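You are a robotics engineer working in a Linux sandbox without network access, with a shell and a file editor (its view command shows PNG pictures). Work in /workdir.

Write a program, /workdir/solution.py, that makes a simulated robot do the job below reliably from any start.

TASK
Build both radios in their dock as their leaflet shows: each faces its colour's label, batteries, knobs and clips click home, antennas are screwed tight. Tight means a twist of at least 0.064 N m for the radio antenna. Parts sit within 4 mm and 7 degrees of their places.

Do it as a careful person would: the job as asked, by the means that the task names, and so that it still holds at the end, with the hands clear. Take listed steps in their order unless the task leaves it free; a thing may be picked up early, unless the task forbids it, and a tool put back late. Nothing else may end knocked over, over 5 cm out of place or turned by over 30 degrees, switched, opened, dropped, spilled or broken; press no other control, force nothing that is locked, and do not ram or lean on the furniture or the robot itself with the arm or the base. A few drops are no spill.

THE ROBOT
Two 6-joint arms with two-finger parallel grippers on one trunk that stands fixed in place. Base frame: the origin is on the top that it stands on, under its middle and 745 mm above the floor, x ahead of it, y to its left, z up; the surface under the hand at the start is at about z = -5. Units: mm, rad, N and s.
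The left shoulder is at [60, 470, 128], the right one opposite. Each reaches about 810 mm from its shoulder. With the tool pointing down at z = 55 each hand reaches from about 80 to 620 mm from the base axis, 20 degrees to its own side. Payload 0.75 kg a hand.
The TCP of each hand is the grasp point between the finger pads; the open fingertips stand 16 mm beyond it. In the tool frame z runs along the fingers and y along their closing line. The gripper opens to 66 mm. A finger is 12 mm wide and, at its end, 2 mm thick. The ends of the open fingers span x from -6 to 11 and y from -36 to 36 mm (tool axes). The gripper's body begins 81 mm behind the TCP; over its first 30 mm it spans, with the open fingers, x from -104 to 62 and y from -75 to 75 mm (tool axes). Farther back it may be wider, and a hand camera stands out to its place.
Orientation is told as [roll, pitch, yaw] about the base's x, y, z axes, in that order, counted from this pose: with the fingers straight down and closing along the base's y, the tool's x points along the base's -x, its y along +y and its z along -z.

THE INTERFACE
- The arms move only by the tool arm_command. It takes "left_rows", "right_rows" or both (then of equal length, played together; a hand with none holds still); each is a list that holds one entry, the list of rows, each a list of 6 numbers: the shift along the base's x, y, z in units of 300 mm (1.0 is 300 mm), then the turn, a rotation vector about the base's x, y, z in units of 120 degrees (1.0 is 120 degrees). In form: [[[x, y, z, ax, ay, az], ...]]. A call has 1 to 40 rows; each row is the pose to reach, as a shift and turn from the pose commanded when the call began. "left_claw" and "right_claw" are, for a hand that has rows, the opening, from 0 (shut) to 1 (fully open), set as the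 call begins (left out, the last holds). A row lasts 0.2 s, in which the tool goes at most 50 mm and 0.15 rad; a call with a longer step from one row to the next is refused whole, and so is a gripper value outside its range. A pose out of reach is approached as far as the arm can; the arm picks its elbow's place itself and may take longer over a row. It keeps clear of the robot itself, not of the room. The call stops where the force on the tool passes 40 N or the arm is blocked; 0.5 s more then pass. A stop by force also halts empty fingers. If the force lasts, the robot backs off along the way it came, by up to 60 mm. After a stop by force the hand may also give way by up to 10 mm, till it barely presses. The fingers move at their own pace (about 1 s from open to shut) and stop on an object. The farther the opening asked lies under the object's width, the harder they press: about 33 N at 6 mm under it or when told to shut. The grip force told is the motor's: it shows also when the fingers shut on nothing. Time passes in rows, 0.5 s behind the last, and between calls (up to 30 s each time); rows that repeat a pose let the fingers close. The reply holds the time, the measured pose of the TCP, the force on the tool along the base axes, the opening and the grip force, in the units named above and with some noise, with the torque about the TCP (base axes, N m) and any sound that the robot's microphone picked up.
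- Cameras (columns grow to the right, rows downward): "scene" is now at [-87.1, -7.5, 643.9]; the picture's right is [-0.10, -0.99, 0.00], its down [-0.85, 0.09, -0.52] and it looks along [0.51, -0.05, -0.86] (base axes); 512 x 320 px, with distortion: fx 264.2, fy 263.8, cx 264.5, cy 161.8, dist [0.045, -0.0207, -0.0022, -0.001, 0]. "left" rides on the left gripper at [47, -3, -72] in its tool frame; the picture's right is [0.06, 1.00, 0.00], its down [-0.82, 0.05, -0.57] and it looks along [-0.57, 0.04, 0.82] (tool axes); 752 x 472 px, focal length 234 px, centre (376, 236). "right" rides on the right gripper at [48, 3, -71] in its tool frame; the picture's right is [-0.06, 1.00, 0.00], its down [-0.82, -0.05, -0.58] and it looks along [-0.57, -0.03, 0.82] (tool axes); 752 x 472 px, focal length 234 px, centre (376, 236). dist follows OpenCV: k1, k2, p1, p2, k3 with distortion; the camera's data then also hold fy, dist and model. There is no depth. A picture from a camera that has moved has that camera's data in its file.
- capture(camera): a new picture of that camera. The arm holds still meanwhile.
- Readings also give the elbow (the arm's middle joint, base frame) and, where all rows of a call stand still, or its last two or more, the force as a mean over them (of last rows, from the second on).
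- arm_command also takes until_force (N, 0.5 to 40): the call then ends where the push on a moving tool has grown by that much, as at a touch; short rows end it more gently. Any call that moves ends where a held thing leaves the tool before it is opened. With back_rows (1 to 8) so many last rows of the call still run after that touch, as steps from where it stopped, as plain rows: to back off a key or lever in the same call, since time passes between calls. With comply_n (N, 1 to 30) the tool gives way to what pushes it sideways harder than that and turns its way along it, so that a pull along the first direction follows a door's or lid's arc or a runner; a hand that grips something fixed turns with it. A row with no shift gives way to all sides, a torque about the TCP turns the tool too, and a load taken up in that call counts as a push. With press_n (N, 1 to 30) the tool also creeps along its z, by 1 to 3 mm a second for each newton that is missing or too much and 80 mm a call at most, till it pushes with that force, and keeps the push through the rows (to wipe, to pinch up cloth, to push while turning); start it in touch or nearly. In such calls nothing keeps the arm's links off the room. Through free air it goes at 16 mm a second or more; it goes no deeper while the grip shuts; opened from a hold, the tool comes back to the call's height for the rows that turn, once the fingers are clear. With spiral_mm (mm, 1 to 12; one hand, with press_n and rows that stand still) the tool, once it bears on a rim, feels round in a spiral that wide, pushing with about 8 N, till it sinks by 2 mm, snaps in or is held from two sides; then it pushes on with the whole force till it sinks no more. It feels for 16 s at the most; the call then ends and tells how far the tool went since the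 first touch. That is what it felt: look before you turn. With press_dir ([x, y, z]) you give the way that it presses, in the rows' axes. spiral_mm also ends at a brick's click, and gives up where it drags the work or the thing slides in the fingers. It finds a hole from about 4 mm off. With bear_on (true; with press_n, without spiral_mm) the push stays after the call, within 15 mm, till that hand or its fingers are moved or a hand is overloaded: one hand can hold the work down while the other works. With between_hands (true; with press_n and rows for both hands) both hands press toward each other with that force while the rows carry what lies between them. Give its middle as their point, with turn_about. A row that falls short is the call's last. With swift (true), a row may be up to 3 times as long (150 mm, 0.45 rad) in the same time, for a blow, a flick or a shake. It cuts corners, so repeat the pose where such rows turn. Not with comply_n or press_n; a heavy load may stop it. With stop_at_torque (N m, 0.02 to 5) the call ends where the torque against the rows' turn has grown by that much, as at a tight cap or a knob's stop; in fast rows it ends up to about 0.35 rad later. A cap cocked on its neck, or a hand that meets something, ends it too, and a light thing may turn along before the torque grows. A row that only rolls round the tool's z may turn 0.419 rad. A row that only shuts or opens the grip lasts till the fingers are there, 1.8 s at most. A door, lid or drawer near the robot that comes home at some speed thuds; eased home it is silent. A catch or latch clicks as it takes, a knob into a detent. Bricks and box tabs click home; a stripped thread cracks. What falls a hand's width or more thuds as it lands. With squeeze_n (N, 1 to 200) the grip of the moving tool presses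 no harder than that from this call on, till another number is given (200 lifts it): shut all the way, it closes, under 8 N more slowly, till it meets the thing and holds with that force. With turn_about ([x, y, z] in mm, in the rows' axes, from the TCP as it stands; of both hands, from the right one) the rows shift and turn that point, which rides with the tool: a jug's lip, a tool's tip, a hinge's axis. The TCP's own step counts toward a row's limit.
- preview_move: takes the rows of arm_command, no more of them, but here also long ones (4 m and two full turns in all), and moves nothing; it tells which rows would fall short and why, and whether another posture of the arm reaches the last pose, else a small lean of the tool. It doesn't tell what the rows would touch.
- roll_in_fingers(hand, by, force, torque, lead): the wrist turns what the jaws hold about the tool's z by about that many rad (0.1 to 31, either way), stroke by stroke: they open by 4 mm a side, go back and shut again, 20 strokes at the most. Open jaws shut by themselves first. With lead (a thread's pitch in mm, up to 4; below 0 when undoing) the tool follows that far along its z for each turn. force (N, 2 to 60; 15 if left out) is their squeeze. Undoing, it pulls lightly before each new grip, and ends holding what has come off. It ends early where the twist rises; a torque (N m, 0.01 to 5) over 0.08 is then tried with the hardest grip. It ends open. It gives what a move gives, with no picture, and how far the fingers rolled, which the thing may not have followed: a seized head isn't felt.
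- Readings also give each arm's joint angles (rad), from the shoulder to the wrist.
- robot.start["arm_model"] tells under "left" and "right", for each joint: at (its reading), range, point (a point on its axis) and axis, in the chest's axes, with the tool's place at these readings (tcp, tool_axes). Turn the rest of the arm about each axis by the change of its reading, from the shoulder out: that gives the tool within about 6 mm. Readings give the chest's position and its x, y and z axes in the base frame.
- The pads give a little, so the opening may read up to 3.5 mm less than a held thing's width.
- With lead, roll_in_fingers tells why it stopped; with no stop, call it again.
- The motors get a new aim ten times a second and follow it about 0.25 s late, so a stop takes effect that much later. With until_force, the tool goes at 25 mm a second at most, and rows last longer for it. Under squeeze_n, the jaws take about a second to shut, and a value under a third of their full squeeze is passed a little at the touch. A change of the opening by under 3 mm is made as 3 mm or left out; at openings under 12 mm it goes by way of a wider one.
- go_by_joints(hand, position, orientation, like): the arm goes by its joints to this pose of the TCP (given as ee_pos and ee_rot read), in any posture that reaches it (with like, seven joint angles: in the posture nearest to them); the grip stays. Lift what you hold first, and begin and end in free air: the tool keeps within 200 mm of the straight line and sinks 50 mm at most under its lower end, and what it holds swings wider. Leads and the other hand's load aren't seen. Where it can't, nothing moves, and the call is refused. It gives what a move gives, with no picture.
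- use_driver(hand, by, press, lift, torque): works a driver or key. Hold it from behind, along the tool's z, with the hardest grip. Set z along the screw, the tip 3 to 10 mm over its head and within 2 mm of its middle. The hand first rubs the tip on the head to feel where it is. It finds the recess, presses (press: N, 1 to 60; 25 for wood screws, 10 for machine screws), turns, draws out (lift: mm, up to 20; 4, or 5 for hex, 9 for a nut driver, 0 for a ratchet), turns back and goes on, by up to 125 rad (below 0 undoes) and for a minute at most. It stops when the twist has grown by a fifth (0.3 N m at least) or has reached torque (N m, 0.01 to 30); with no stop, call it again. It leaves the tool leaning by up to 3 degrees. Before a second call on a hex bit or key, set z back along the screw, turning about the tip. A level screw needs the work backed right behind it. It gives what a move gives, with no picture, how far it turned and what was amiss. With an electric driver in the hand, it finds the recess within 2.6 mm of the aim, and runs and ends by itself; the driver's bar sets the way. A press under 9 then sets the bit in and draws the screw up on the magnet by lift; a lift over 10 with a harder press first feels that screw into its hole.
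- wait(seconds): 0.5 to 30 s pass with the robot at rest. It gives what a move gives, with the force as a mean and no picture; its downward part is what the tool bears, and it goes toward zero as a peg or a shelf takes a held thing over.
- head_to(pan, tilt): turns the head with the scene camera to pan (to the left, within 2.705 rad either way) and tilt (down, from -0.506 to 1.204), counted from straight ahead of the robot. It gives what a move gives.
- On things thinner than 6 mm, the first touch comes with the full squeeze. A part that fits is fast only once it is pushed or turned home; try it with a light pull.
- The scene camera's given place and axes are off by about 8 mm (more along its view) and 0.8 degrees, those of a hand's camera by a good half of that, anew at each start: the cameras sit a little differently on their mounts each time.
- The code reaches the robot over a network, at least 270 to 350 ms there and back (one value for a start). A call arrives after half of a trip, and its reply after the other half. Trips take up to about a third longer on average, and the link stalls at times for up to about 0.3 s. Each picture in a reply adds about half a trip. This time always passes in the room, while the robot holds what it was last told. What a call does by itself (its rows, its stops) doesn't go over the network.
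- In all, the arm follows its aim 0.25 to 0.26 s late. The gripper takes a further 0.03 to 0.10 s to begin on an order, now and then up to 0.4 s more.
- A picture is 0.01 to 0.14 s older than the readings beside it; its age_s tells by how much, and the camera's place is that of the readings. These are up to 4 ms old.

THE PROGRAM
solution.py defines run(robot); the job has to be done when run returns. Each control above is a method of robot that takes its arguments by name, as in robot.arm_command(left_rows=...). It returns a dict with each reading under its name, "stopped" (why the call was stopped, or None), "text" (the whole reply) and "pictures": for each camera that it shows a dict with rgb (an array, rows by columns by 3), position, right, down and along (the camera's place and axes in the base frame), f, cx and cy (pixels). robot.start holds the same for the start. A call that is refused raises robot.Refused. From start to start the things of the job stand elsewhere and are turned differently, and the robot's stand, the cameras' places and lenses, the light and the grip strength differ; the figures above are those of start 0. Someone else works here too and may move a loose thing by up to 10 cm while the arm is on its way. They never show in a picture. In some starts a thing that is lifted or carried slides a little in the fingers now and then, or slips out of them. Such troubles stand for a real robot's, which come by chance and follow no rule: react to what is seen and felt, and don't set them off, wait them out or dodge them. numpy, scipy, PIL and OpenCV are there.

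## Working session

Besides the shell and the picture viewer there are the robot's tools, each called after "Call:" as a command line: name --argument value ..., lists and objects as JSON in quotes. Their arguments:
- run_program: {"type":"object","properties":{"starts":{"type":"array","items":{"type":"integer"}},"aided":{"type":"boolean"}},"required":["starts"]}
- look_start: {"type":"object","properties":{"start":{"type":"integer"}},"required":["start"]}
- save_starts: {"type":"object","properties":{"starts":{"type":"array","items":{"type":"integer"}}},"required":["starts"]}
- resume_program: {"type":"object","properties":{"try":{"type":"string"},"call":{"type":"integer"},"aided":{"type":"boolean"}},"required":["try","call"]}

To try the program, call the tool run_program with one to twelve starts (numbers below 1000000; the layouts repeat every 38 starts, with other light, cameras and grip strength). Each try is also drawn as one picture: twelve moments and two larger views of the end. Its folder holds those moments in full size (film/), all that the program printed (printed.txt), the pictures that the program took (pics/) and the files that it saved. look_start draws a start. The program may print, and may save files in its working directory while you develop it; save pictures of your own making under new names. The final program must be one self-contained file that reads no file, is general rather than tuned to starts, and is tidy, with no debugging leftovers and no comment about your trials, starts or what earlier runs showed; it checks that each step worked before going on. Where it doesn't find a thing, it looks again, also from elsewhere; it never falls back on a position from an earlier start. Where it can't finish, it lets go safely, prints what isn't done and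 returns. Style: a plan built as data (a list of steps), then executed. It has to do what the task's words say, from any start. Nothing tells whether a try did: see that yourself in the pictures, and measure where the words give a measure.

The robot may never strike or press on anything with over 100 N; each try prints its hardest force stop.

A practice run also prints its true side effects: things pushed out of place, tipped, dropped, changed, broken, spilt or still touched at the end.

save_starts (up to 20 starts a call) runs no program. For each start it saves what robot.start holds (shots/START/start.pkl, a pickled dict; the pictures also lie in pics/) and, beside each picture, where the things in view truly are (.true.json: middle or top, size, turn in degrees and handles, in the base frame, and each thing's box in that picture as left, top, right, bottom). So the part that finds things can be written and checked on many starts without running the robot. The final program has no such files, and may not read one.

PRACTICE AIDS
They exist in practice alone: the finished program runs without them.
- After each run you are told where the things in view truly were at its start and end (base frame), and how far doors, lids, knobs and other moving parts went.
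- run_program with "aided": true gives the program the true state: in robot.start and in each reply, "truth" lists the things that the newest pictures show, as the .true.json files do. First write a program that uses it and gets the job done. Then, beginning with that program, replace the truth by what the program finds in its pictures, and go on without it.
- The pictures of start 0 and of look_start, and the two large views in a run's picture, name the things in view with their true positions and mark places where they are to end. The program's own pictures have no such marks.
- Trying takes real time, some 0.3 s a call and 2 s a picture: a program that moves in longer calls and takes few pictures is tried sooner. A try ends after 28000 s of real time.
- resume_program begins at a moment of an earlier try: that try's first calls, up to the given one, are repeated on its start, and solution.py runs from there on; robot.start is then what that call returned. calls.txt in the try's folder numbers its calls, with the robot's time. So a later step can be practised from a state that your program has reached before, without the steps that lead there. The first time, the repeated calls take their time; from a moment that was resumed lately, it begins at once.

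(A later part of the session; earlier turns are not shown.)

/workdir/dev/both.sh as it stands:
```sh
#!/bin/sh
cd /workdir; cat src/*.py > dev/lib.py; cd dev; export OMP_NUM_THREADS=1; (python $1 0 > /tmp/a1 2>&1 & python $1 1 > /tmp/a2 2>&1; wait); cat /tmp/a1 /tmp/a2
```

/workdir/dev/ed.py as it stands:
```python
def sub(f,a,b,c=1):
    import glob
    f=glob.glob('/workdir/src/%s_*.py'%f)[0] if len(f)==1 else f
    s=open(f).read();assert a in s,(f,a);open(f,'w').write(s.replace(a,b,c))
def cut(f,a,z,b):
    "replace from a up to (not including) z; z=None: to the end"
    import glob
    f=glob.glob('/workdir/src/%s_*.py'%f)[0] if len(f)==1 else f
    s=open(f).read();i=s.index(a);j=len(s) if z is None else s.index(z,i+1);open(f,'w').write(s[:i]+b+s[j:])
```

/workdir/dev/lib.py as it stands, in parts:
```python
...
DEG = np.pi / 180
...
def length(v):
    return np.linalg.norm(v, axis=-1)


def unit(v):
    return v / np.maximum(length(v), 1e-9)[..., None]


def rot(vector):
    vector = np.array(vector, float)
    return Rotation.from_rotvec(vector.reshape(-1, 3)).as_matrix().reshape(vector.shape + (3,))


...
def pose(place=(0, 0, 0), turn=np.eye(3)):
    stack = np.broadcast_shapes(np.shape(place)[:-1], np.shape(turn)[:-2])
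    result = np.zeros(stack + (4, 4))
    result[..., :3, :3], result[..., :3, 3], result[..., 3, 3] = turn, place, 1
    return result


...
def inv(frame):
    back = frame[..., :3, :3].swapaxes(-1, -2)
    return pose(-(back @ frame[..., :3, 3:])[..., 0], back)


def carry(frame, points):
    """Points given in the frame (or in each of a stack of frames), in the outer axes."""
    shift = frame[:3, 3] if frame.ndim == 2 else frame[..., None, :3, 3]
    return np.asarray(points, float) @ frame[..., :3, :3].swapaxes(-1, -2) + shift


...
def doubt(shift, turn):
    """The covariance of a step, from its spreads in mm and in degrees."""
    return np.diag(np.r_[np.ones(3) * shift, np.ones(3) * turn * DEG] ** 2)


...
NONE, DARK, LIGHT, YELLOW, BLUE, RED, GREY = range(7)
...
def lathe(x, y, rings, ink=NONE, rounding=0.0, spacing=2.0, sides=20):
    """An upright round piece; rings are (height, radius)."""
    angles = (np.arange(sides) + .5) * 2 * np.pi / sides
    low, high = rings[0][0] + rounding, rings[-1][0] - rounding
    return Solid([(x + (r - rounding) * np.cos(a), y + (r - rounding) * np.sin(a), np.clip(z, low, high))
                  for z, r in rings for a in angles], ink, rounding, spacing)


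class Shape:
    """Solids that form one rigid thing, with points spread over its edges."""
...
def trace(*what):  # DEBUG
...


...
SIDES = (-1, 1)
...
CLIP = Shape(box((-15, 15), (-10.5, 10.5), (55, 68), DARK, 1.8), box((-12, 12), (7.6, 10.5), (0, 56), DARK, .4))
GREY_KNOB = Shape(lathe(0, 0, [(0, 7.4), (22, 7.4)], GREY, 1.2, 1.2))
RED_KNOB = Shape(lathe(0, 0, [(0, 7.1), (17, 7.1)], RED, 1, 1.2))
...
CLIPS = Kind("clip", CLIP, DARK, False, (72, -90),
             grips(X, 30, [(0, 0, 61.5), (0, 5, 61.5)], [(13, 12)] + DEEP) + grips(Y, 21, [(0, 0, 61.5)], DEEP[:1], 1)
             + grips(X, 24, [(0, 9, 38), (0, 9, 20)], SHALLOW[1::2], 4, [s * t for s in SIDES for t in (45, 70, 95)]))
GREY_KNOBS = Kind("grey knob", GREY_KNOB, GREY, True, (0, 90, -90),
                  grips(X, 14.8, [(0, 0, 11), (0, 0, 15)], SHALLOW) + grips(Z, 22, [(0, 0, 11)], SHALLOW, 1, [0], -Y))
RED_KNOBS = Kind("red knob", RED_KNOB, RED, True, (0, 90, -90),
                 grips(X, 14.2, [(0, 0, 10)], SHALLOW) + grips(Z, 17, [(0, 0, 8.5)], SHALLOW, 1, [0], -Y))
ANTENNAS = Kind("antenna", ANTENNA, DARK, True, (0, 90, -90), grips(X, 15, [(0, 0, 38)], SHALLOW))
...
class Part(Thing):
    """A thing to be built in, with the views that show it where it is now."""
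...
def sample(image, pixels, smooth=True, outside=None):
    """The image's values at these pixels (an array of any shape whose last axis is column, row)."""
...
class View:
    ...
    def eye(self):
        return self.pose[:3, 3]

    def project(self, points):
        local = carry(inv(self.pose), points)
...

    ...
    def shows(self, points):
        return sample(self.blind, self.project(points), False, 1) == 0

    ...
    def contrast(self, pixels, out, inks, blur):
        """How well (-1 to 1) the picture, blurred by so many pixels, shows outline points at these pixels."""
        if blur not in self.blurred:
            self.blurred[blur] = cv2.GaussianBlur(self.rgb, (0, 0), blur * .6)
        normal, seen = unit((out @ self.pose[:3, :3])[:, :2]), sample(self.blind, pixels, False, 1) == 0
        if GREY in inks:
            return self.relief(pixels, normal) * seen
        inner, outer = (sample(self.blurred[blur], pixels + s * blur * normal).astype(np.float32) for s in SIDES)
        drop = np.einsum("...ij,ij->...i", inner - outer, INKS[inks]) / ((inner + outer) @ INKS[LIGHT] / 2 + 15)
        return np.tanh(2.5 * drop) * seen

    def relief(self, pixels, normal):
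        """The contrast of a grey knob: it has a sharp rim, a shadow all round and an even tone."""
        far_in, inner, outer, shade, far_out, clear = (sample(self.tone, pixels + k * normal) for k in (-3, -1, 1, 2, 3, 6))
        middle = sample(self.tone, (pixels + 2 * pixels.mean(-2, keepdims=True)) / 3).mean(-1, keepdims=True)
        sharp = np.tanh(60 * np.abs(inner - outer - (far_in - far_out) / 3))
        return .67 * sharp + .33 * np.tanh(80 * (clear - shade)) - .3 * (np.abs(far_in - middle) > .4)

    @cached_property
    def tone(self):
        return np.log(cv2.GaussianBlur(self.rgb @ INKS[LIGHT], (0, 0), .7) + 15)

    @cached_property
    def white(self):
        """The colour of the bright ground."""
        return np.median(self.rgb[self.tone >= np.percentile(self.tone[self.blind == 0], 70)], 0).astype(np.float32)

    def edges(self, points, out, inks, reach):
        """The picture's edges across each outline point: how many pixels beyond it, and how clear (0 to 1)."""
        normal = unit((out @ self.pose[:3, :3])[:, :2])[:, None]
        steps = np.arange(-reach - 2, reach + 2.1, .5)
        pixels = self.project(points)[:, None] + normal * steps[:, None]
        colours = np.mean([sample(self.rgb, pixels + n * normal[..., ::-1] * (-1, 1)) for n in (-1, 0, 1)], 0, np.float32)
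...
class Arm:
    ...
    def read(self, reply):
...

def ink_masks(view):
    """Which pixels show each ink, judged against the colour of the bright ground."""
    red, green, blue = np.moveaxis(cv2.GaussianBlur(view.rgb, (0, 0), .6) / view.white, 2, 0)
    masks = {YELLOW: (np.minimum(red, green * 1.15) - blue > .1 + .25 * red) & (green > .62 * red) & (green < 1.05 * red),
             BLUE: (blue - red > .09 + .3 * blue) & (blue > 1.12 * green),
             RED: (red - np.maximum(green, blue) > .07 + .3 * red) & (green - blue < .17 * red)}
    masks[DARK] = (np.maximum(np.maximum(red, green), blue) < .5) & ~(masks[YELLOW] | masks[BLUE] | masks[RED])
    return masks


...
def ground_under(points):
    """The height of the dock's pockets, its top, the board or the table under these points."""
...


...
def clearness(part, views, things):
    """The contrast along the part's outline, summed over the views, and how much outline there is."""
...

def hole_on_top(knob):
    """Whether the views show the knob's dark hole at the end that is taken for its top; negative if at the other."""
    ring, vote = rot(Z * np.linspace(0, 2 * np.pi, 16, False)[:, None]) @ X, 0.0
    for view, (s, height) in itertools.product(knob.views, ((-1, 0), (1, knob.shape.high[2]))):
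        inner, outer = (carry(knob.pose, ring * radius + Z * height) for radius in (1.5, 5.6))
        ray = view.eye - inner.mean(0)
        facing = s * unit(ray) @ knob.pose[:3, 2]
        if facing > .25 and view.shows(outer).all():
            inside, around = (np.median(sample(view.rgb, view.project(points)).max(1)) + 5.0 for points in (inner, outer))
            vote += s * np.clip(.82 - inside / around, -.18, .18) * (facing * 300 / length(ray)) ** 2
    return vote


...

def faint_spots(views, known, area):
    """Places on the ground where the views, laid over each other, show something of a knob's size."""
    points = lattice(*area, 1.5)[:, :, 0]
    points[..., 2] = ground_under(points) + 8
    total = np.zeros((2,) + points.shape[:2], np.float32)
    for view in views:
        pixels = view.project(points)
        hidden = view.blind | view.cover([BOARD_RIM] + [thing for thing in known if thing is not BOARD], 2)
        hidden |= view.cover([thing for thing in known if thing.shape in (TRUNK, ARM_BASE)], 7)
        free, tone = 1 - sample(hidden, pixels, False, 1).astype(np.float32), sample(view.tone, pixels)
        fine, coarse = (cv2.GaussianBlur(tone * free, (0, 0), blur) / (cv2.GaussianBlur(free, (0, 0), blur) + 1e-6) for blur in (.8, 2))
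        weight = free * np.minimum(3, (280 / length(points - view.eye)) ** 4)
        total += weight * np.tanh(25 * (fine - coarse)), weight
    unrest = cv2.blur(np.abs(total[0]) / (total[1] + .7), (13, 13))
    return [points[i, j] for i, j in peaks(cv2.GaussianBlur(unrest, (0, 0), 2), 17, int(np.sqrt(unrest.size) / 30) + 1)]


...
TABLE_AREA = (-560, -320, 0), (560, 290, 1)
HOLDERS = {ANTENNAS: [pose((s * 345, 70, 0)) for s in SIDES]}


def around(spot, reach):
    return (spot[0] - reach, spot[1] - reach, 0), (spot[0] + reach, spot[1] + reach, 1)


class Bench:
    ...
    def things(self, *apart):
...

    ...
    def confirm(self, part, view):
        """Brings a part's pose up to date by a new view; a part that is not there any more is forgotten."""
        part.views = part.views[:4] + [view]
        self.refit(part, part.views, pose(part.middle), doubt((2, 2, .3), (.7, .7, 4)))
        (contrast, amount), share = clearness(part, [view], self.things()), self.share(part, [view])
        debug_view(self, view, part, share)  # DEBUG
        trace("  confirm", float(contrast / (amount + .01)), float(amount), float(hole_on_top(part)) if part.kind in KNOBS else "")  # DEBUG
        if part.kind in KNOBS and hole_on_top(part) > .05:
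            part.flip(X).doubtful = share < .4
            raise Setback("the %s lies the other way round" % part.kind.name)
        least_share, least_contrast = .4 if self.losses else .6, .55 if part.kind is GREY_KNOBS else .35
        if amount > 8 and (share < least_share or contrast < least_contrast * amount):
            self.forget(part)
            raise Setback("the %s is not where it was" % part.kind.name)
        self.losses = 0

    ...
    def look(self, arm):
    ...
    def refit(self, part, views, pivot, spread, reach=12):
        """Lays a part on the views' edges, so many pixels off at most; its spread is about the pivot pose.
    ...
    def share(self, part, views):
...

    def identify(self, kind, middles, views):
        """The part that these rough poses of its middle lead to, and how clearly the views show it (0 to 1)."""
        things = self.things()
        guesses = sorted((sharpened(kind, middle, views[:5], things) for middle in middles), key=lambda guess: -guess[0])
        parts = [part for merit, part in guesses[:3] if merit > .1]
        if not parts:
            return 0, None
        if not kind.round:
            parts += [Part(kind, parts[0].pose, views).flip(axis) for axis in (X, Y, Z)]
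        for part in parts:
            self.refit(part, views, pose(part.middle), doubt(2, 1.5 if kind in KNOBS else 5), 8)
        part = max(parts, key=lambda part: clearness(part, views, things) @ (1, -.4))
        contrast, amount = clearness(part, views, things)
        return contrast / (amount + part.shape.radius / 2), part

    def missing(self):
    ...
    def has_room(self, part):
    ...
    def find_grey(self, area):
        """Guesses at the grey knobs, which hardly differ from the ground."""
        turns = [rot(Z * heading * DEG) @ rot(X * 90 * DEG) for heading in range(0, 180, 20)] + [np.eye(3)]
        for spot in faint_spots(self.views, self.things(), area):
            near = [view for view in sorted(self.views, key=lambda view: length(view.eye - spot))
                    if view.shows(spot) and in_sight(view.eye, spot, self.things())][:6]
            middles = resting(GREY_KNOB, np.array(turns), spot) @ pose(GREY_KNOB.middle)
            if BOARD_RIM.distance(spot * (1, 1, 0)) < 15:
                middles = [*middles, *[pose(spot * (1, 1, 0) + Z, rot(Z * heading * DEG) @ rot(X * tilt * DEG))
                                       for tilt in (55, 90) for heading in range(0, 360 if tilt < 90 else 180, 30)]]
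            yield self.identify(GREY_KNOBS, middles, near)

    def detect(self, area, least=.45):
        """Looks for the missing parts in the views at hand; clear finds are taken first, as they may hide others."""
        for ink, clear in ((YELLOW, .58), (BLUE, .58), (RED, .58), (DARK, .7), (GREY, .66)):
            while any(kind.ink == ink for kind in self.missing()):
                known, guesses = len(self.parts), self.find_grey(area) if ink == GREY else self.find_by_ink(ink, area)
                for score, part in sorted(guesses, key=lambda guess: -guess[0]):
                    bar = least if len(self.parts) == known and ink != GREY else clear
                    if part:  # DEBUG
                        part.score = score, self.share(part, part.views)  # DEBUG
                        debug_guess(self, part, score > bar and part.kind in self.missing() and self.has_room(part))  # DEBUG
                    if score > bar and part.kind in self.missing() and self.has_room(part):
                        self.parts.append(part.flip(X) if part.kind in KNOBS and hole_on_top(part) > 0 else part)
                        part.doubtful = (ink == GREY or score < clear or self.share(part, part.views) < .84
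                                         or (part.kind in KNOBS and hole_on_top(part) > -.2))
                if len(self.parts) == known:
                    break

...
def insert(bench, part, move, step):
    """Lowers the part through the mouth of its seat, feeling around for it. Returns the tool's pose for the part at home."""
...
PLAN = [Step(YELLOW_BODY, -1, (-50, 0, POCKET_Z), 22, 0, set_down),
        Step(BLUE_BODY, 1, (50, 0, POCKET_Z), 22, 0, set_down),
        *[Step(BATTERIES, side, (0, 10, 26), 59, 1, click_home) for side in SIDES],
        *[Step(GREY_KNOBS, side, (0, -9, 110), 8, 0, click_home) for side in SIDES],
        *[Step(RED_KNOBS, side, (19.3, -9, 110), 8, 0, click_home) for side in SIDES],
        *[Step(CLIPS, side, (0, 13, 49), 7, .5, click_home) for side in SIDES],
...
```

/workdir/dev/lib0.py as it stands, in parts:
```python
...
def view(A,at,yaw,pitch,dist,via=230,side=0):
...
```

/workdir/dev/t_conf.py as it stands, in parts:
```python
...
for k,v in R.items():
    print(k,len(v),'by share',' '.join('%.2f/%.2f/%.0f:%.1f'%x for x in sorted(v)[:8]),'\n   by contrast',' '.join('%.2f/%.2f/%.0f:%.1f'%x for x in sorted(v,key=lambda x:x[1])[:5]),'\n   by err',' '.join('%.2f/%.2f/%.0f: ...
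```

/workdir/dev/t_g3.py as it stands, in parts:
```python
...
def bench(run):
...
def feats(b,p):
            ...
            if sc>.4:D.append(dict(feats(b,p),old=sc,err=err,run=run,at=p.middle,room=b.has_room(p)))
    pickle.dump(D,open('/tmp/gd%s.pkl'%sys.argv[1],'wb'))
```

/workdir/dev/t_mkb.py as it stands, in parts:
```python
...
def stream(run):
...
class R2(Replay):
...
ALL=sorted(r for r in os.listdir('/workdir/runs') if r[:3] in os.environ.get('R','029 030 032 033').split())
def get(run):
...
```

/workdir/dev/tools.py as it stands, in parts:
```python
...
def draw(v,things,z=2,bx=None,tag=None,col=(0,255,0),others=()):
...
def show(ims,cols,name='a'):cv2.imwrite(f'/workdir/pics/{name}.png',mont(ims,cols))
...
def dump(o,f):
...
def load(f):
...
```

```bash
cd /workdir && cp -r src /tmp/src_before_grey && python - <<'E'
import sys;sys.path.insert(0,'dev')
from ed import *
cut('c','    def relief','    @cached_property','''    @cached_property
    def grain(self):
        """At each pixel, the cosine and the sine of twice the direction in which the tone changes."""
        down, right = np.gradient(self.tone)
        return np.dstack([right ** 2 - down ** 2, 2 * right * down]) / (right ** 2 + down ** 2 + 4e-5)[..., None]

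''')
sub('c','''        if GREY in inks:
            return self.relief(pixels, normal) * seen
''','''        if GREY in inks:  # neither darker nor lighter for sure, so only the direction of the edge counts
            right, down = normal.T
            return (sample(self.grain, pixels) * np.c_[right ** 2 - down ** 2, 2 * right * down]).sum(-1) * seen
''')
sub('b','GREY_KNOB = Shape(lathe(0, 0, [(0, 7.4), (22, 7.4)], GREY, 1.2, 1.2))','''GREY_KNOB = Shape(lathe(0, 0, [(0, 7.4), (22, 7.4)], GREY, 1.2, 1.2),
                  *[lathe(0, 0, [(z - .1, 6.8), (z + .1, 6.8)], GREY) for z in (0, 22)])''')
sub('f','def faint_spots(views, known, area):','def faint_spots(views, known, area, height):')
sub('f','ground_under(points) + 8','ground_under(points) + height')
sub('f','Places on the ground where','Places so high above the ground where')
E
cd dev; cat > t_gc2.py <<'E'
from t_g3 import *
_fs=lib.faint_spots;D=[]
for run in ALL[int(sys.argv[1])::2]:
    b,_=bench(run);t0=time.time()
    G=np.array([carry(inv(b.D),t['centre']) for t in b.truth if 'grey' in t['name']])
    R=[]
    for h in (20,14,8):S=_fs(b.views,b.things(),TABLE_AREA,h);R+=[[next((i for i,s in enumerate(S) if length((s-g)[:2])<13),-1) for g in G]]
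    S=S[:12]+[np.array((s*270+d,70,8.)) for s in SIDES for d in (-9,9)];S+=[g for g,r in zip(G,R[-1]) if not 0<=r<12]
    lib.faint_spots=lambda *a:S
    C=[dict(feats(b,p),new=sc,err=length(G-p.middle).min(),run=run,at=p.middle,room=b.has_room(p)) for sc,p in b.find_grey(TABLE_AREA) if p];D+=C
    print(run[1:].replace('_start',':'),*R,'true',*['%.2f/%.2f'%(c['new'],c['share']) for c in C if c['err']<4],'near',*['%.2f'%c['new'] for c in C if 4<=c['err']<16],'ghost',*['%.2f/%.2f'%s for s in sorted([(c['new'],c['share']) for c in C if c['err']>=16 and c['room']])[-2:]],flush=True)
pickle.dump(D,open('/tmp/gd%s.pkl'%sys.argv[1],'wb'))
E
time timeout 578 sh both.sh t_gc2.py; sed -i "s/^k=list.*/k='new'/; s/'old',//" t_g4.py; python t_g4.py
```

```text
29:0 [0, 2] [1, 0] [1, 0] true 0.57/0.87 0.53/0.92 near ghost 0.41/0.59 0.45/0.67
29:2 [3, 0] [4, 0] [2, 0] true 0.43/0.91 near 0.60 ghost 0.33/0.58 0.34/0.57
29:4 [9, -1] [1, 0] [1, 0] true 0.70/0.93 near 0.43 ghost 0.42/0.60 0.42/0.57
29:7 [0, -1] [0, -1] [2, 3] true 0.42/0.91 0.71/0.95 near ghost 0.27/0.67 0.29/0.57
30:13 [-1, 1] [-1, 1] [-1, 1] true 0.61/0.89 0.56/0.92 0.61/0.87 near ghost 0.28/0.65 0.32/0.68
30:16 [7, 15] [5, 17] [1, 0] true 0.73/0.96 0.75/0.98 near ghost 0.29/0.54 0.30/0.63
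30:26 [1, -1] [1, 6] [1, 4] true 0.54/0.90 near 0.38 ghost 0.42/0.63 0.43/0.65
30:34 [-1, -1] [14, 8] [3, 6] true 0.78/0.95 0.59/0.85 near ghost 0.32/0.64 0.32/0.50
32:10 [7, -1] [15, 1] [18, 0] true 0.76/0.96 0.51/0.96 near ghost 0.39/0.69 0.39/0.76
32:12 [-1, 1] [-1, 1] [2, 1] true 0.56/0.95 0.78/0.98 near ghost 0.25/0.60 0.25/0.66
32:17 [6, -1] [5, -1] [0, 1] true 0.78/0.97 0.68/0.92 near ghost 0.44/0.60 0.50/0.71
32:19 [5, 0] [2, 0] [1, 0] true 0.74/0.99 0.73/0.97 near ghost 0.48/0.73 0.49/0.70
33:13 [-1, 1] [-1, 2] [-1, 1] true 0.58/0.82 0.54/0.81 0.54/0.86 near ghost 0.30/0.65 0.31/0.66
33:17 [-1, 9] [-1, 5] [0, 1] true 0.76/0.96 0.69/0.94 near ghost 0.43/0.71 0.46/0.57
33:21 [1, 0] [1, 0] [1, 0] true 0.58/0.96 0.61/0.96 near ghost 0.32/0.77 0.37/0.61
33:26 [1, 3] [0, 3] [3, 2] true 0.45/0.87 near 0.39 ghost 0.39/0.64 0.47/0.62
33:36 [-1, 2] [3, 2] [2, 3] true 0.74/0.97 0.65/0.98 near ghost 0.34/0.74 0.42/0.77
29:1 [5, 0] [3, 0] [3, 1] true 0.44/0.86 0.46/0.89 near ghost 0.28/0.61 0.34/0.69
29:3 [1, 2] [1, 2] [2, 0] true 0.76/0.97 0.47/0.85 near ghost 0.41/0.72 0.43/0.59
29:6 [0, 1] [0, 1] [0, 1] true 0.78/0.98 0.74/0.97 near ghost 0.36/0.65 0.45/0.69
29:8 [-1, 3] [9, 3] [0, 1] true 0.74/0.99 0.61/0.92 near ghost 0.46/0.52 0.54/0.50
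30:15 [1, 3] [1, 4] [1, 2] true 0.56/0.85 0.59/0.93 near ghost 0.45/0.67 0.54/0.63
30:20 [-1, -1] [-1, 14] [1, 6] true 0.79/0.95 0.55/0.87 near ghost 0.41/0.61 0.46/0.70
30:29 [3, 5] [-1, -1] [0, 1] true 0.74/0.98 0.77/0.99 near ghost 0.29/0.67 0.34/0.70
30:36 [-1, -1] [3, 2] [0, 1] true 0.67/0.95 0.75/0.99 near ghost 0.27/0.73 0.28/0.58
32:11 [10, 3] [4, 2] [1, 0] true 0.68/0.95 0.66/0.95 near ghost 0.28/0.58 0.35/0.61
32:14 [-1, 1] [3, 1] [1, 3] true 0.54/0.89 0.43/0.80 near ghost 0.35/0.67 0.56/0.73
32:18 [2, -1] [2, -1] [-1, 0] true 0.77/0.99 0.58/0.92 0.57/0.91 0.57/0.89 0.57/0.92 near ghost 0.30/0.66 0.32/0.66
32:9 [-1, -1] [1, 0] [1, 0] true 0.69/0.95 0.65/0.89 near ghost 0.24/0.52 0.38/0.68
33:16 [-1, 7] [-1, 5] [1, 0] true 0.76/0.97 0.73/0.96 near ghost 0.31/0.64 0.31/0.71
33:18 [1, -1] [5, -1] [6, 0] true 0.72/0.93 0.49/0.84 0.55/0.83 0.47/0.80 near ghost 0.32/0.63 0.35/0.62
33:22 [0, 4] [0, -1] [2, 0] true 0.75/0.97 0.42/0.81 near ghost 0.28/0.64 0.41/0.55
33:29 [-1, 14] [-1, 6] [0, 1] true 0.78/0.99 0.80/0.99 near ghost 0.28/0.78 0.31/0.74
69 331
al(0.7, 0, 0.01) [0.41 0.42 0.46 0.62 0.77 0.78] [0.1  0.21 0.38 0.45 0.53 0.58] 19
worst [0.17 0.21 0.29 0.48 0.72 0.74] [-0.39 -0.08  0.07  0.16  0.23  0.34] 4
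al(0.7, 0, 0.004) [0.42 0.43 0.48 0.64 0.79 0.79] [0.1  0.24 0.39 0.46 0.54 0.59] 20
al(1, 0, 0.01) [0.38 0.39 0.44 0.61 0.77 0.78] [0.09 0.21 0.39 0.47 0.56 0.59] 34
al(0.7, 0, 0.02) [0.37 0.39 0.43 0.6  0.75 0.76] [0.07 0.18 0.33 0.42 0.51 0.58] 16
tone [0.62 0.67 0.7  0.78 0.87 0.9 ] [0.28 0.65 0.9  0.96 1.02 1.08] 156
sat [0.01 0.01 0.02 0.04 0.08 0.09] [0.01 0.05 0.15 0.2  0.7  1.12] 299
share [0.8  0.81 0.85 0.94 0.99 0.99] [0.23 0.56 0.71 0.74 0.77 0.78] 0
amount [ 53.13  68.54  86.09 111.43 123.89 132.54] [ 28.73  82.85 112.32 116.6  122.65 127.86] 227
hole [-0.55 -0.55 -0.18 -0.01  0.57  0.65] [-0.47 -0.01  0.06  0.1   0.11  0.12] 326
new [0.42 0.43 0.47 0.65 0.78 0.8 ] [0.1  0.23 0.38 0.45 0.54 0.56] 18
033_start22 [-26. 142.  -3.] [ 0.42  0.33  0.73  0.04  0.81 98.79  0.22]
029_start7 [128. 145.  -2.] [  0.42   0.29   0.73   0.02   0.91 114.6    0.98]
032_start14 [  -2. -120.    1.] [  0.43   0.27   0.69   0.08   0.8  130.37   1.42]
029_start2 [-374.   31.    8.] [  0.43   0.17   0.87   0.09   0.91 103.22   1.6 ]
029_start1 [214. 169.  -2.] [  0.44   0.39   0.67   0.05   0.86 111.43   1.89]
033_start26 [-385.  155.   -3.] [ 0.45  0.28  0.67  0.04  0.87 60.98  1.81]
029_start1 [-370.  118.    5.] [ 0.46  0.36  0.8   0.05  0.89 99.31  1.34]
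032_start14 [25. 87.  7.] [  0.56  -0.01   0.2    0.02   0.73  52.83 210.01]
030_start15 [165. 100.   6.] [  0.54  -0.     0.31   0.07   0.63  37.61 211.49]
029_start8 [-267.   70.    7.] [  0.54   0.2    0.53   0.07   0.5   91.93 161.62]
032_start17 [54. 86.  6.] [ 0.5   0.16  0.41  0.68  0.71 90.38 98.05]
032_start19 [ 81. 142.   0.] [ 0.49  0.2   0.35  0.09  0.7  66.66 70.69]
032_start19 [137. 135.  -3.] [  0.48  -0.3    0.28   1.12   0.73  15.14 106.74]
033_start26 [ 76. -88.   8.] [  0.47  -0.46   0.33   0.01   0.62  50.97 332.26]
real	3m1.295s
user	5m54.229s
sys	0m1.195s
```

```bash
cd /workdir/dev && cat > t_g5.py <<'E'
from t_g3 import *
D=pickle.load(open('/tmp/gd0.pkl','rb'))+pickle.load(open('/tmp/gd1.pkl','rb'));ims=[]
for d in D:
    if 4<=d['err']<16:
        b,_=bench(d['run']);t=min([t for t in b.truth if 'grey' in t['name']],key=lambda t:length(carry(inv(b.D),t['centre'])-d['at']));g=carry(inv(b.D),t['centre'])
        lib.faint_spots=lambda *a:[d['at']];sc,p=next(b.find_grey(0));print(d['run'],g,t['tilt'],d['at'],'%.2f %.2f'%(d['new'],d['share']),p.middle,p.pose[:3,2],'%.2f'%sc)
        ims+=[draw(v,[p],4,around(v,g,25),others=b.things()) for v in p.views[:6]]
show(ims,6)
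E
python t_g5.py
```

```text
029_start2 [ 16.54 -85.15   6.5 ] 90 [ 12.7  -75.82   6.25] 0.60 0.72 [ 12.16 -75.73   7.56] [0.91 0.42 0.04] 0.60
029_start4 [  44.38 -129.6    -2.5 ] 90 [  42.08 -115.99   -1.26] 0.43 0.68 [  42.84 -115.37   -1.2 ] [ 1.   -0.03  0.  ] 0.44
030_start26 [397.61  -3.12  -3.5 ] 90 [388.23  -1.48  -3.08] 0.38 0.71 [391.39  -1.55  -3.84] [-0.04 -1.   -0.05] 0.42
033_start26 [397.61  -3.12  -3.5 ] 90 [387.78  -1.51  -0.12] 0.39 0.71 [387.53  -0.72  -1.22] [0.12 0.99 0.09] 0.40
```

View /workdir/pics/a.png

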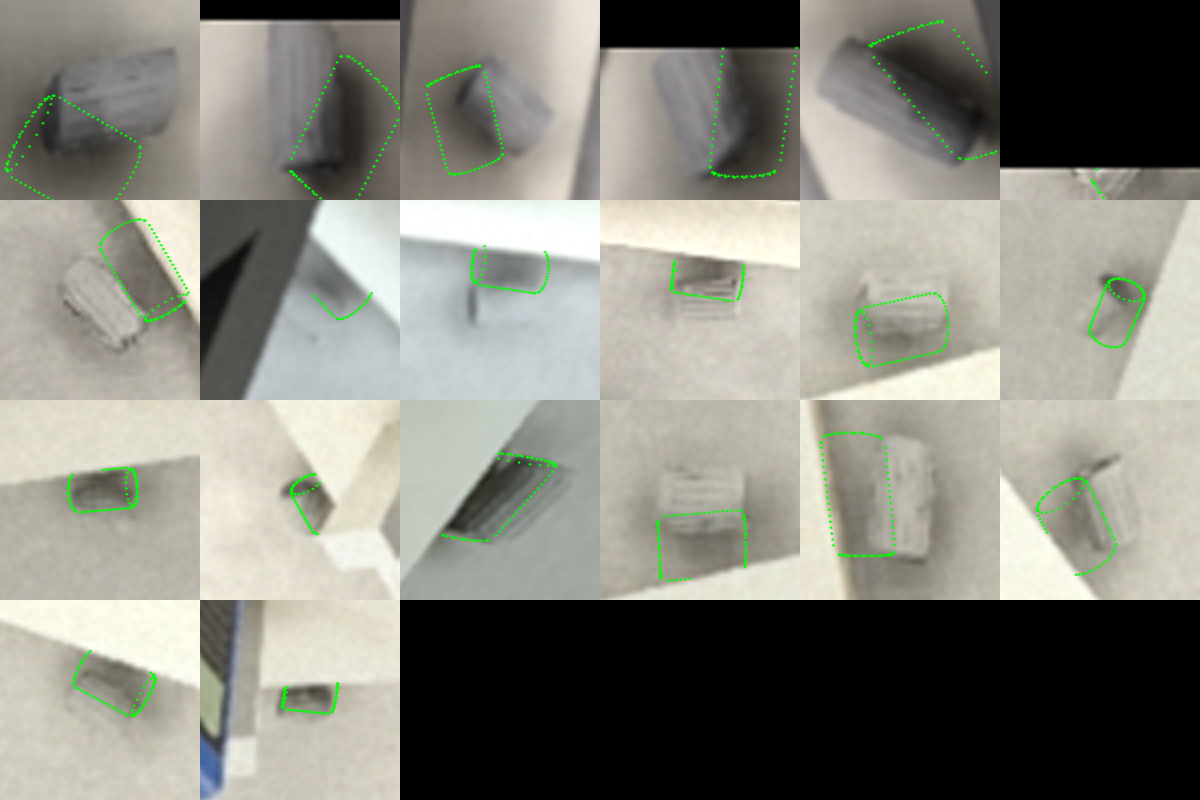

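```bash
cd /workdir && python - <<'E'
import sys;sys.path.insert(0,'dev')
from ed import *
sub('c','down, right = np.gradient(self.tone)','down, right = np.gradient(self.tone - cv2.GaussianBlur(self.tone, (0, 0), 2))')
sub('c','in which the tone changes."""','in which the tone changes sharply."""')
E
cd dev; cat > t_g4.py <<'E'
import pickle,numpy as np
np.set_printoptions(precision=2,suppress=True,linewidth=200)
D=pickle.load(open('/tmp/gd0.pkl','rb'))+pickle.load(open('/tmp/gd1.pkl','rb'))
for d in D:
    d['pen']=max(.6-d['tone'],0)+max(d['tone']-.92,0)+max(d['sat']-.12,0);d['c1']=(d['new']+d['share'])/2-d['pen'];d['c2']=(d['new']+d['share']+d['worst'])/3-d['pen']
T=[d for d in D if d['err']<4];G=[d for d in D if d['err']>16 and d['room']];N=[d for d in D if 4<=d['err']<=16];print(len(T),len(N),len(G))
for k in ('new','share','c1','c2'):
        t,g=np.array([d[k] for d in T]),np.array([d[k] for d in G]);print(k,np.percentile(t,[0,3,10,50,97,100]),np.percentile(g,[3,50,90,97,99.5,100]),(g>np.percentile(t,3)).sum())
k='c1'
for d in sorted(T,key=lambda d:d[k])[:3]+N+sorted(G,key=lambda d:-d[k])[:3]:print(d['run'],d['at'].round(),np.array([d[x] for x in (k,'new','worst','tone','sat','share','amount','err')]))
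E
timeout 578 sh both.sh t_gc2.py >/dev/null; python t_g4.py; cd ..;python - <<'E'
import sys;sys.path.insert(0,'dev')
from ed import *
sub('c','''            return (sample(self.grain, pixels) * np.c_[right ** 2 - down ** 2, 2 * right * down]).sum(-1) * seen
''','''            along = (sample(self.grain, pixels) * np.c_[right ** 2 - down ** 2, 2 * right * down]).sum(-1)
            shade = sample(self.tone, pixels + 6 * normal) - sample(self.tone, pixels + 2 * normal)
            return (.8 * along + .3 * np.tanh(80 * shade)) * seen
''')
E
cd dev; timeout 578 sh both.sh t_gc2.py >/dev/null; python t_g4.py
```

```text
73 0 352
new [0.39 0.41 0.43 0.59 0.72 0.76] [0.02 0.14 0.22 0.26 0.38 0.47] 2
share [0.77 0.79 0.84 0.93 0.99 1.  ] [0.27 0.51 0.68 0.73 0.78 0.86] 1
c1 [0.6  0.61 0.65 0.76 0.85 0.87] [0.01 0.28 0.4  0.45 0.51 0.52] 0
c2 [0.41 0.46 0.53 0.66 0.79 0.83] [-0.14  0.1   0.23  0.28  0.32  0.38] 0
029_start4 [  45. -130.   -3.] [  0.6    0.39   0.16   0.82   0.05   0.81 100.78   1.05]
032_start14 [  -1. -121.    1.] [  0.6    0.43   0.02   0.71   0.07   0.77 128.78   1.18]
033_start22 [-26. 142.  -2.] [ 0.61  0.42  0.29  0.73  0.04  0.79 97.46  0.27]
030_start34 [ 475. -274.   -3.] [  0.52   0.37  -0.36   0.88   0.07   0.68  34.63 391.69]
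029_start3 [279.  80.   7.] [ 0.52  0.43  0.1   0.66  0.09  0.6  20.08 78.79]
029_start6 [-351.   92.    8.] [  0.51   0.22  -0.12   0.68   0.04   0.79  43.68 134.77]
73 0 324
new [0.4  0.49 0.52 0.65 0.8  0.84] [0.11 0.23 0.34 0.38 0.53 0.61] 3
share [0.78 0.8  0.82 0.93 0.99 1.  ] [0.3  0.54 0.69 0.75 0.78 0.83] 1
c1 [0.6  0.66 0.68 0.79 0.89 0.9 ] [0.07 0.31 0.45 0.49 0.54 0.55] 0
c2 [0.45 0.49 0.54 0.67 0.82 0.84] [-0.13  0.12  0.26  0.29  0.31  0.34] 0
029_start1 [-370.  119.    5.] [ 0.6   0.4   0.28  0.81  0.05  0.8  96.99  1.47]
033_start26 [398.  -3.  -3.] [  0.65   0.48   0.09   0.82   0.01   0.82 103.04   0.82]
032_start14 [  -1. -121.    1.] [  0.66   0.53   0.03   0.71   0.07   0.78 128.46   1.16]
030_start13 [261.  80.  10.] [  0.55   0.45  -0.16   0.94   0.03   0.7   91.35 155.71]
030_start34 [ 475. -274.   -3.] [  0.55   0.43  -0.39   0.88   0.07   0.66  34.69 391.59]
032_start12 [-279.   79.    7.] [  0.54   0.3   -0.19   0.76   0.05   0.79  75.89 434.7 ]
```

```bash
cd /workdir && python - <<'E'
import sys;sys.path.insert(0,'dev')
from ed import *
cut('c','            along = (sample(self.grain','        inner, outer = (sample(self.blurred','''            return (sample(self.grain, pixels) * np.c_[right ** 2 - down ** 2, 2 * right * down]).sum(-1) * seen
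''')
sub('f','def faint_spots(views, known, area, height):','def faint_spots(views, known, area):')
sub('f','ground_under(points) + height\n','ground_under(points) + 8\n')
sub('f','Places so high above the ground where','Places on the ground where')
sub('f','def hole_on_top','''def off_grey(knob, views):
    """By how much the colour of a knob's upper side is not a middling grey."""
    ring = knob.middle + Z * (7 + 4 * knob.pose[2, 2] ** 2) + 5 * CIRCLE
    colours = [np.median(sample(view.rgb, view.project(ring)), 0) / view.white for view in views if view.shows(ring).any()]
    colour = np.median(colours or [X], 0)
    return max(abs(colour.mean() - .73) - .2, 0) + max(np.ptp(colour) / colour.mean() - .12, 0)


def hole_on_top''')
sub('f','''    ring, vote = rot(Z * np.linspace(0, 2 * np.pi, 16, False)[:, None]) @ X, 0.0
''','''    vote = 0.0
''')
sub('f','ring * radius + Z * height','CIRCLE * radius + Z * height')
sub('f','def ink_masks','''CIRCLE = rot(Z * np.linspace(0, 2 * np.pi, 16, False)[:, None]) @ X


def ink_masks''')
sub('g','''        return contrast / (amount + part.shape.radius / 2), part
''','''        score = contrast / (amount + part.shape.radius / 2)
        return (score + self.share(part, views)) / 2 - off_grey(part, views) if kind is GREY_KNOBS else score, part
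''')
sub('g','''        for spot in faint_spots(self.views, self.things(), area):
''','''        for spot in faint_spots(self.views, self.things(), area) + [spot for spot in SLOTS if inside(spot, area)]:
''')
sub('g','''def around(spot''','''def inside(spot, area):
    return all(area[0][k] < spot[k] < area[1][k] for k in (0, 1))


def around(spot''')
sub('g','HOLDERS = ','SLOTS = np.array([(s * x, 70, 8.0) for s in SIDES for x in (261, 279)])\nHOLDERS = ')
sub('g','(GREY, .66)','(GREY, .55)')
sub('g','.55 if part.kind is GREY_KNOBS else .35','.2 if part.kind is GREY_KNOBS else .35')
E
cd dev; cat > t_g6.py <<'E'
from t_g3 import *
import re
R=[]
for run in [r for r in ALL if r[:3]!='032'][int(sys.argv[1])::2]:
    b,_=bench(run);tr=open(f'/workdir/runs/{run}/trace.txt').read()
    N={int(m.group(1)) for m in re.finditer(r'#(\d+) grey knob[^\n]*\n  confirm',tr)}
    b.parts=[p for p in b.parts if p.kind in(RED_KNOBS,CLIPS,ANTENNAS)]+[Part(s.kind,pose(s.seat)) for s in PLAN[:2]]
    for i,(n,kw,o) in enumerate(stream(run)):
        if not N or i>max(N):break
        if n!='capture':[a.read(o) for a in b.arms]
        elif i in N:
            b.robot=R2(o);b.robot.next=o;v=b.look(b.arms[kw['camera']=='right'])
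            G=[carry(inv(b.D),t['centre']) for t in o['truth'] if 'grey' in t['name']]
            if not G:continue
            g=min(G,key=lambda g:length(g-v.eye))
            if length(g-v.eye)>190:continue
            turns=[rot(Z*h*DEG)@rot(X*90*DEG) for h in range(0,180,20)]+[np.eye(3)]
            sc,p=b.identify(GREY_KNOBS,pose(g,np.array(turns)),[v])
            if not p:print(run,i,'none');continue
            c,a=clearness(p,[v],b.things());r=[length(p.middle-g),c/a,b.share(p,[v]),off_grey(p,[v])]
            p.pose=pose(30*unit(v.pose[:3,0]*(1,1,0)))@p.pose;sh=b.refit(p,[v],pose(p.middle),doubt((2,2,.3),(.7,.7,4)));c,a=clearness(p,[v],b.things());R+=[r+[c/(a+.01),sh]]
print(len(R));print(np.percentile(R,[0,5,50,95,100],axis=0).T)
E
timeout 578 sh both.sh t_g6.py
```

```text
Traceback (most recent call last):
  File "/workdir/dev/t_g6.py", line 12, in <module>
    b.robot=R2(o);b.robot.next=o;v=b.look(b.arms[kw['camera']=='right'])
                                   ~~~~~~^^^^^^^^^^^^^^^^^^^^^^^^^^^^^^^
  File "/workdir/dev/lib.py", line 1266, in look
    view = arm.capture()
  File "/workdir/dev/lib.py", line 764, in capture
    picture = self.robot.capture(camera=self.name)["pictures"][self.name]
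              ^^^^^^^^^^^^^^^^^^
AttributeError: 'NoneType' object has no attribute 'capture'
Traceback (most recent call last):
  File "/workdir/dev/t_g6.py", line 12, in <module>
    b.robot=R2(o);b.robot.next=o;v=b.look(b.arms[kw['camera']=='right'])
                                   ~~~~~~^^^^^^^^^^^^^^^^^^^^^^^^^^^^^^^
  File "/workdir/dev/lib.py", line 1266, in look
    view = arm.capture()
  File "/workdir/dev/lib.py", line 764, in capture
    picture = self.robot.capture(camera=self.name)["pictures"][self.name]
              ^^^^^^^^^^^^^^^^^^
AttributeError: 'NoneType' object has no attribute 'capture'
```

```bash
cd /workdir/dev; sed -i 's/b.robot=R2(o);/b.robot=b.arms[0].robot=b.arms[1].robot=R2(o);/' t_g6.py; timeout 578 sh both.sh t_g6.py
```

```text
029_start0 317 none
029_start0 335 none
029_start0 349 none
029_start2 250 none
029_start2 278 none
030_start13 325 none
030_start13 356 none
033_start21 233 none
57
[[ 0.11  0.39  1.08  2.34  8.8 ]
 [ 0.41  0.46  0.72  0.85  0.88]
 [ 0.77  0.81  0.95  1.    1.  ]
 [ 0.    0.    0.    0.    0.  ]
 [-0.14 -0.04  0.01  0.13  0.26]
 [ 0.    0.    0.01  0.4   0.74]]
029_start3 353 none
030_start15 460 none
59
[[ 0.14  0.25  0.89  2.29  7.57]
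 [ 0.34  0.53  0.75  0.85  0.89]
 [ 0.81  0.84  0.95  1.    1.  ]
 [ 0.    0.    0.    0.    0.13]
 [-0.2  -0.07  0.    0.14  0.29]
 [ 0.    0.    0.03  0.35  0.4 ]]
```

```bash
cd /workdir/dev; sed -e "s/if not p:print(run,i,'none');continue/if not p:IM+=[draw(v,[],2,around(v,g,60),i)];print(run,i,g,v.shows(g));continue/" -e 's/^R=\[\]/R=[];IM=[]/' -e "s/for run in .*/for run in ['029_start0','029_start2','030_start13','033_start21']:/" t_g6.py > t_g7.py; echo "show(IM,4)" >> t_g7.py; python t_g7.py | head -8
```

```text
029_start0 317 [-50.17  -9.7  140.5 ] False
029_start0 335 [-50.17  -9.7  140.5 ] False
029_start0 349 [-50.17  -9.7  140.5 ] False
029_start2 250 [-50.27  -9.67 140.5 ] False
029_start2 278 [-50.27  -9.67 140.5 ] False
030_start13 325 [-50.32  -9.13 141.5 ] False
030_start13 356 [-50.32  -9.13 141.5 ] False
033_start21 233 [-50.   -8.  141.5] False
```

View /workdir/pics/a.png

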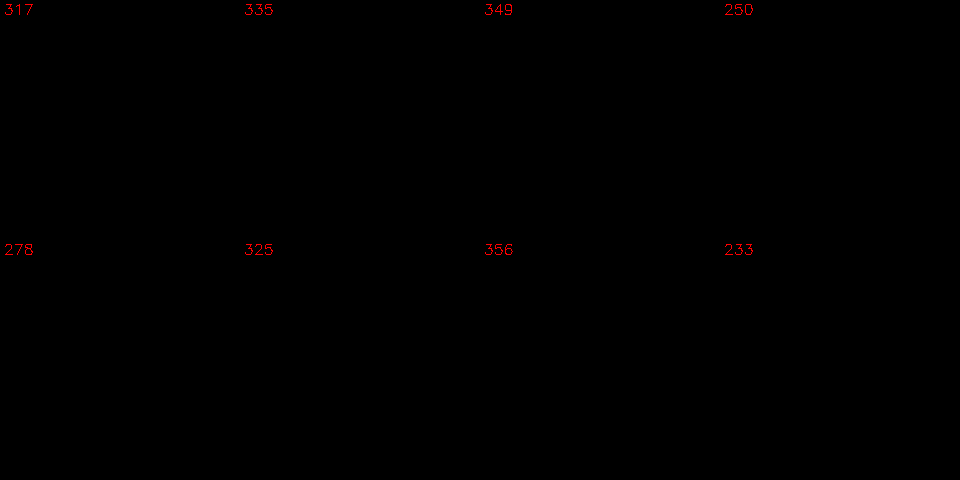

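```bash
cd /workdir; python - <<'E'
import sys;sys.path.insert(0,'dev')
from ed import *
sub('g','.2 if part.kind is GREY_KNOBS else .35','.27 if part.kind is GREY_KNOBS else .35')
E
cd dev; cat >> t_mkb.py <<'E'
def replay_views(run,state,a,z):
    "the bench of a saved state, with the views of calls a..z"
    b,st=load(f'/workdir/runs/{run}/state{state}.pkl');b.views=[];b.robot=b.arms[0].robot=b.arms[1].robot=R2(st)
    for i,(n,kw,o) in enumerate(stream(run)):
        if i>z:return b
        if n!='capture':[x.read(o) for x in b.arms]
        elif i>=a and kw['camera']!='scene':b.robot.next=o;b.look(b.arms[kw['camera']=='right']).n=i;b.T=o.get('truth')
    return b
E
cat > t_21.py <<'E'
from t_mkb import *
b=replay_views('033_start21',11,533,556);p=np.array((-4.7,2.6,49.5));print([v.n for v in b.views])
show([draw(v,[],2.5,around(v,p,55),v.n) for v in b.views[:12]],6)
E
python t_21.py
```

```text
[534, 537, 540, 542, 544, 546, 549, 551, 553, 555]
```

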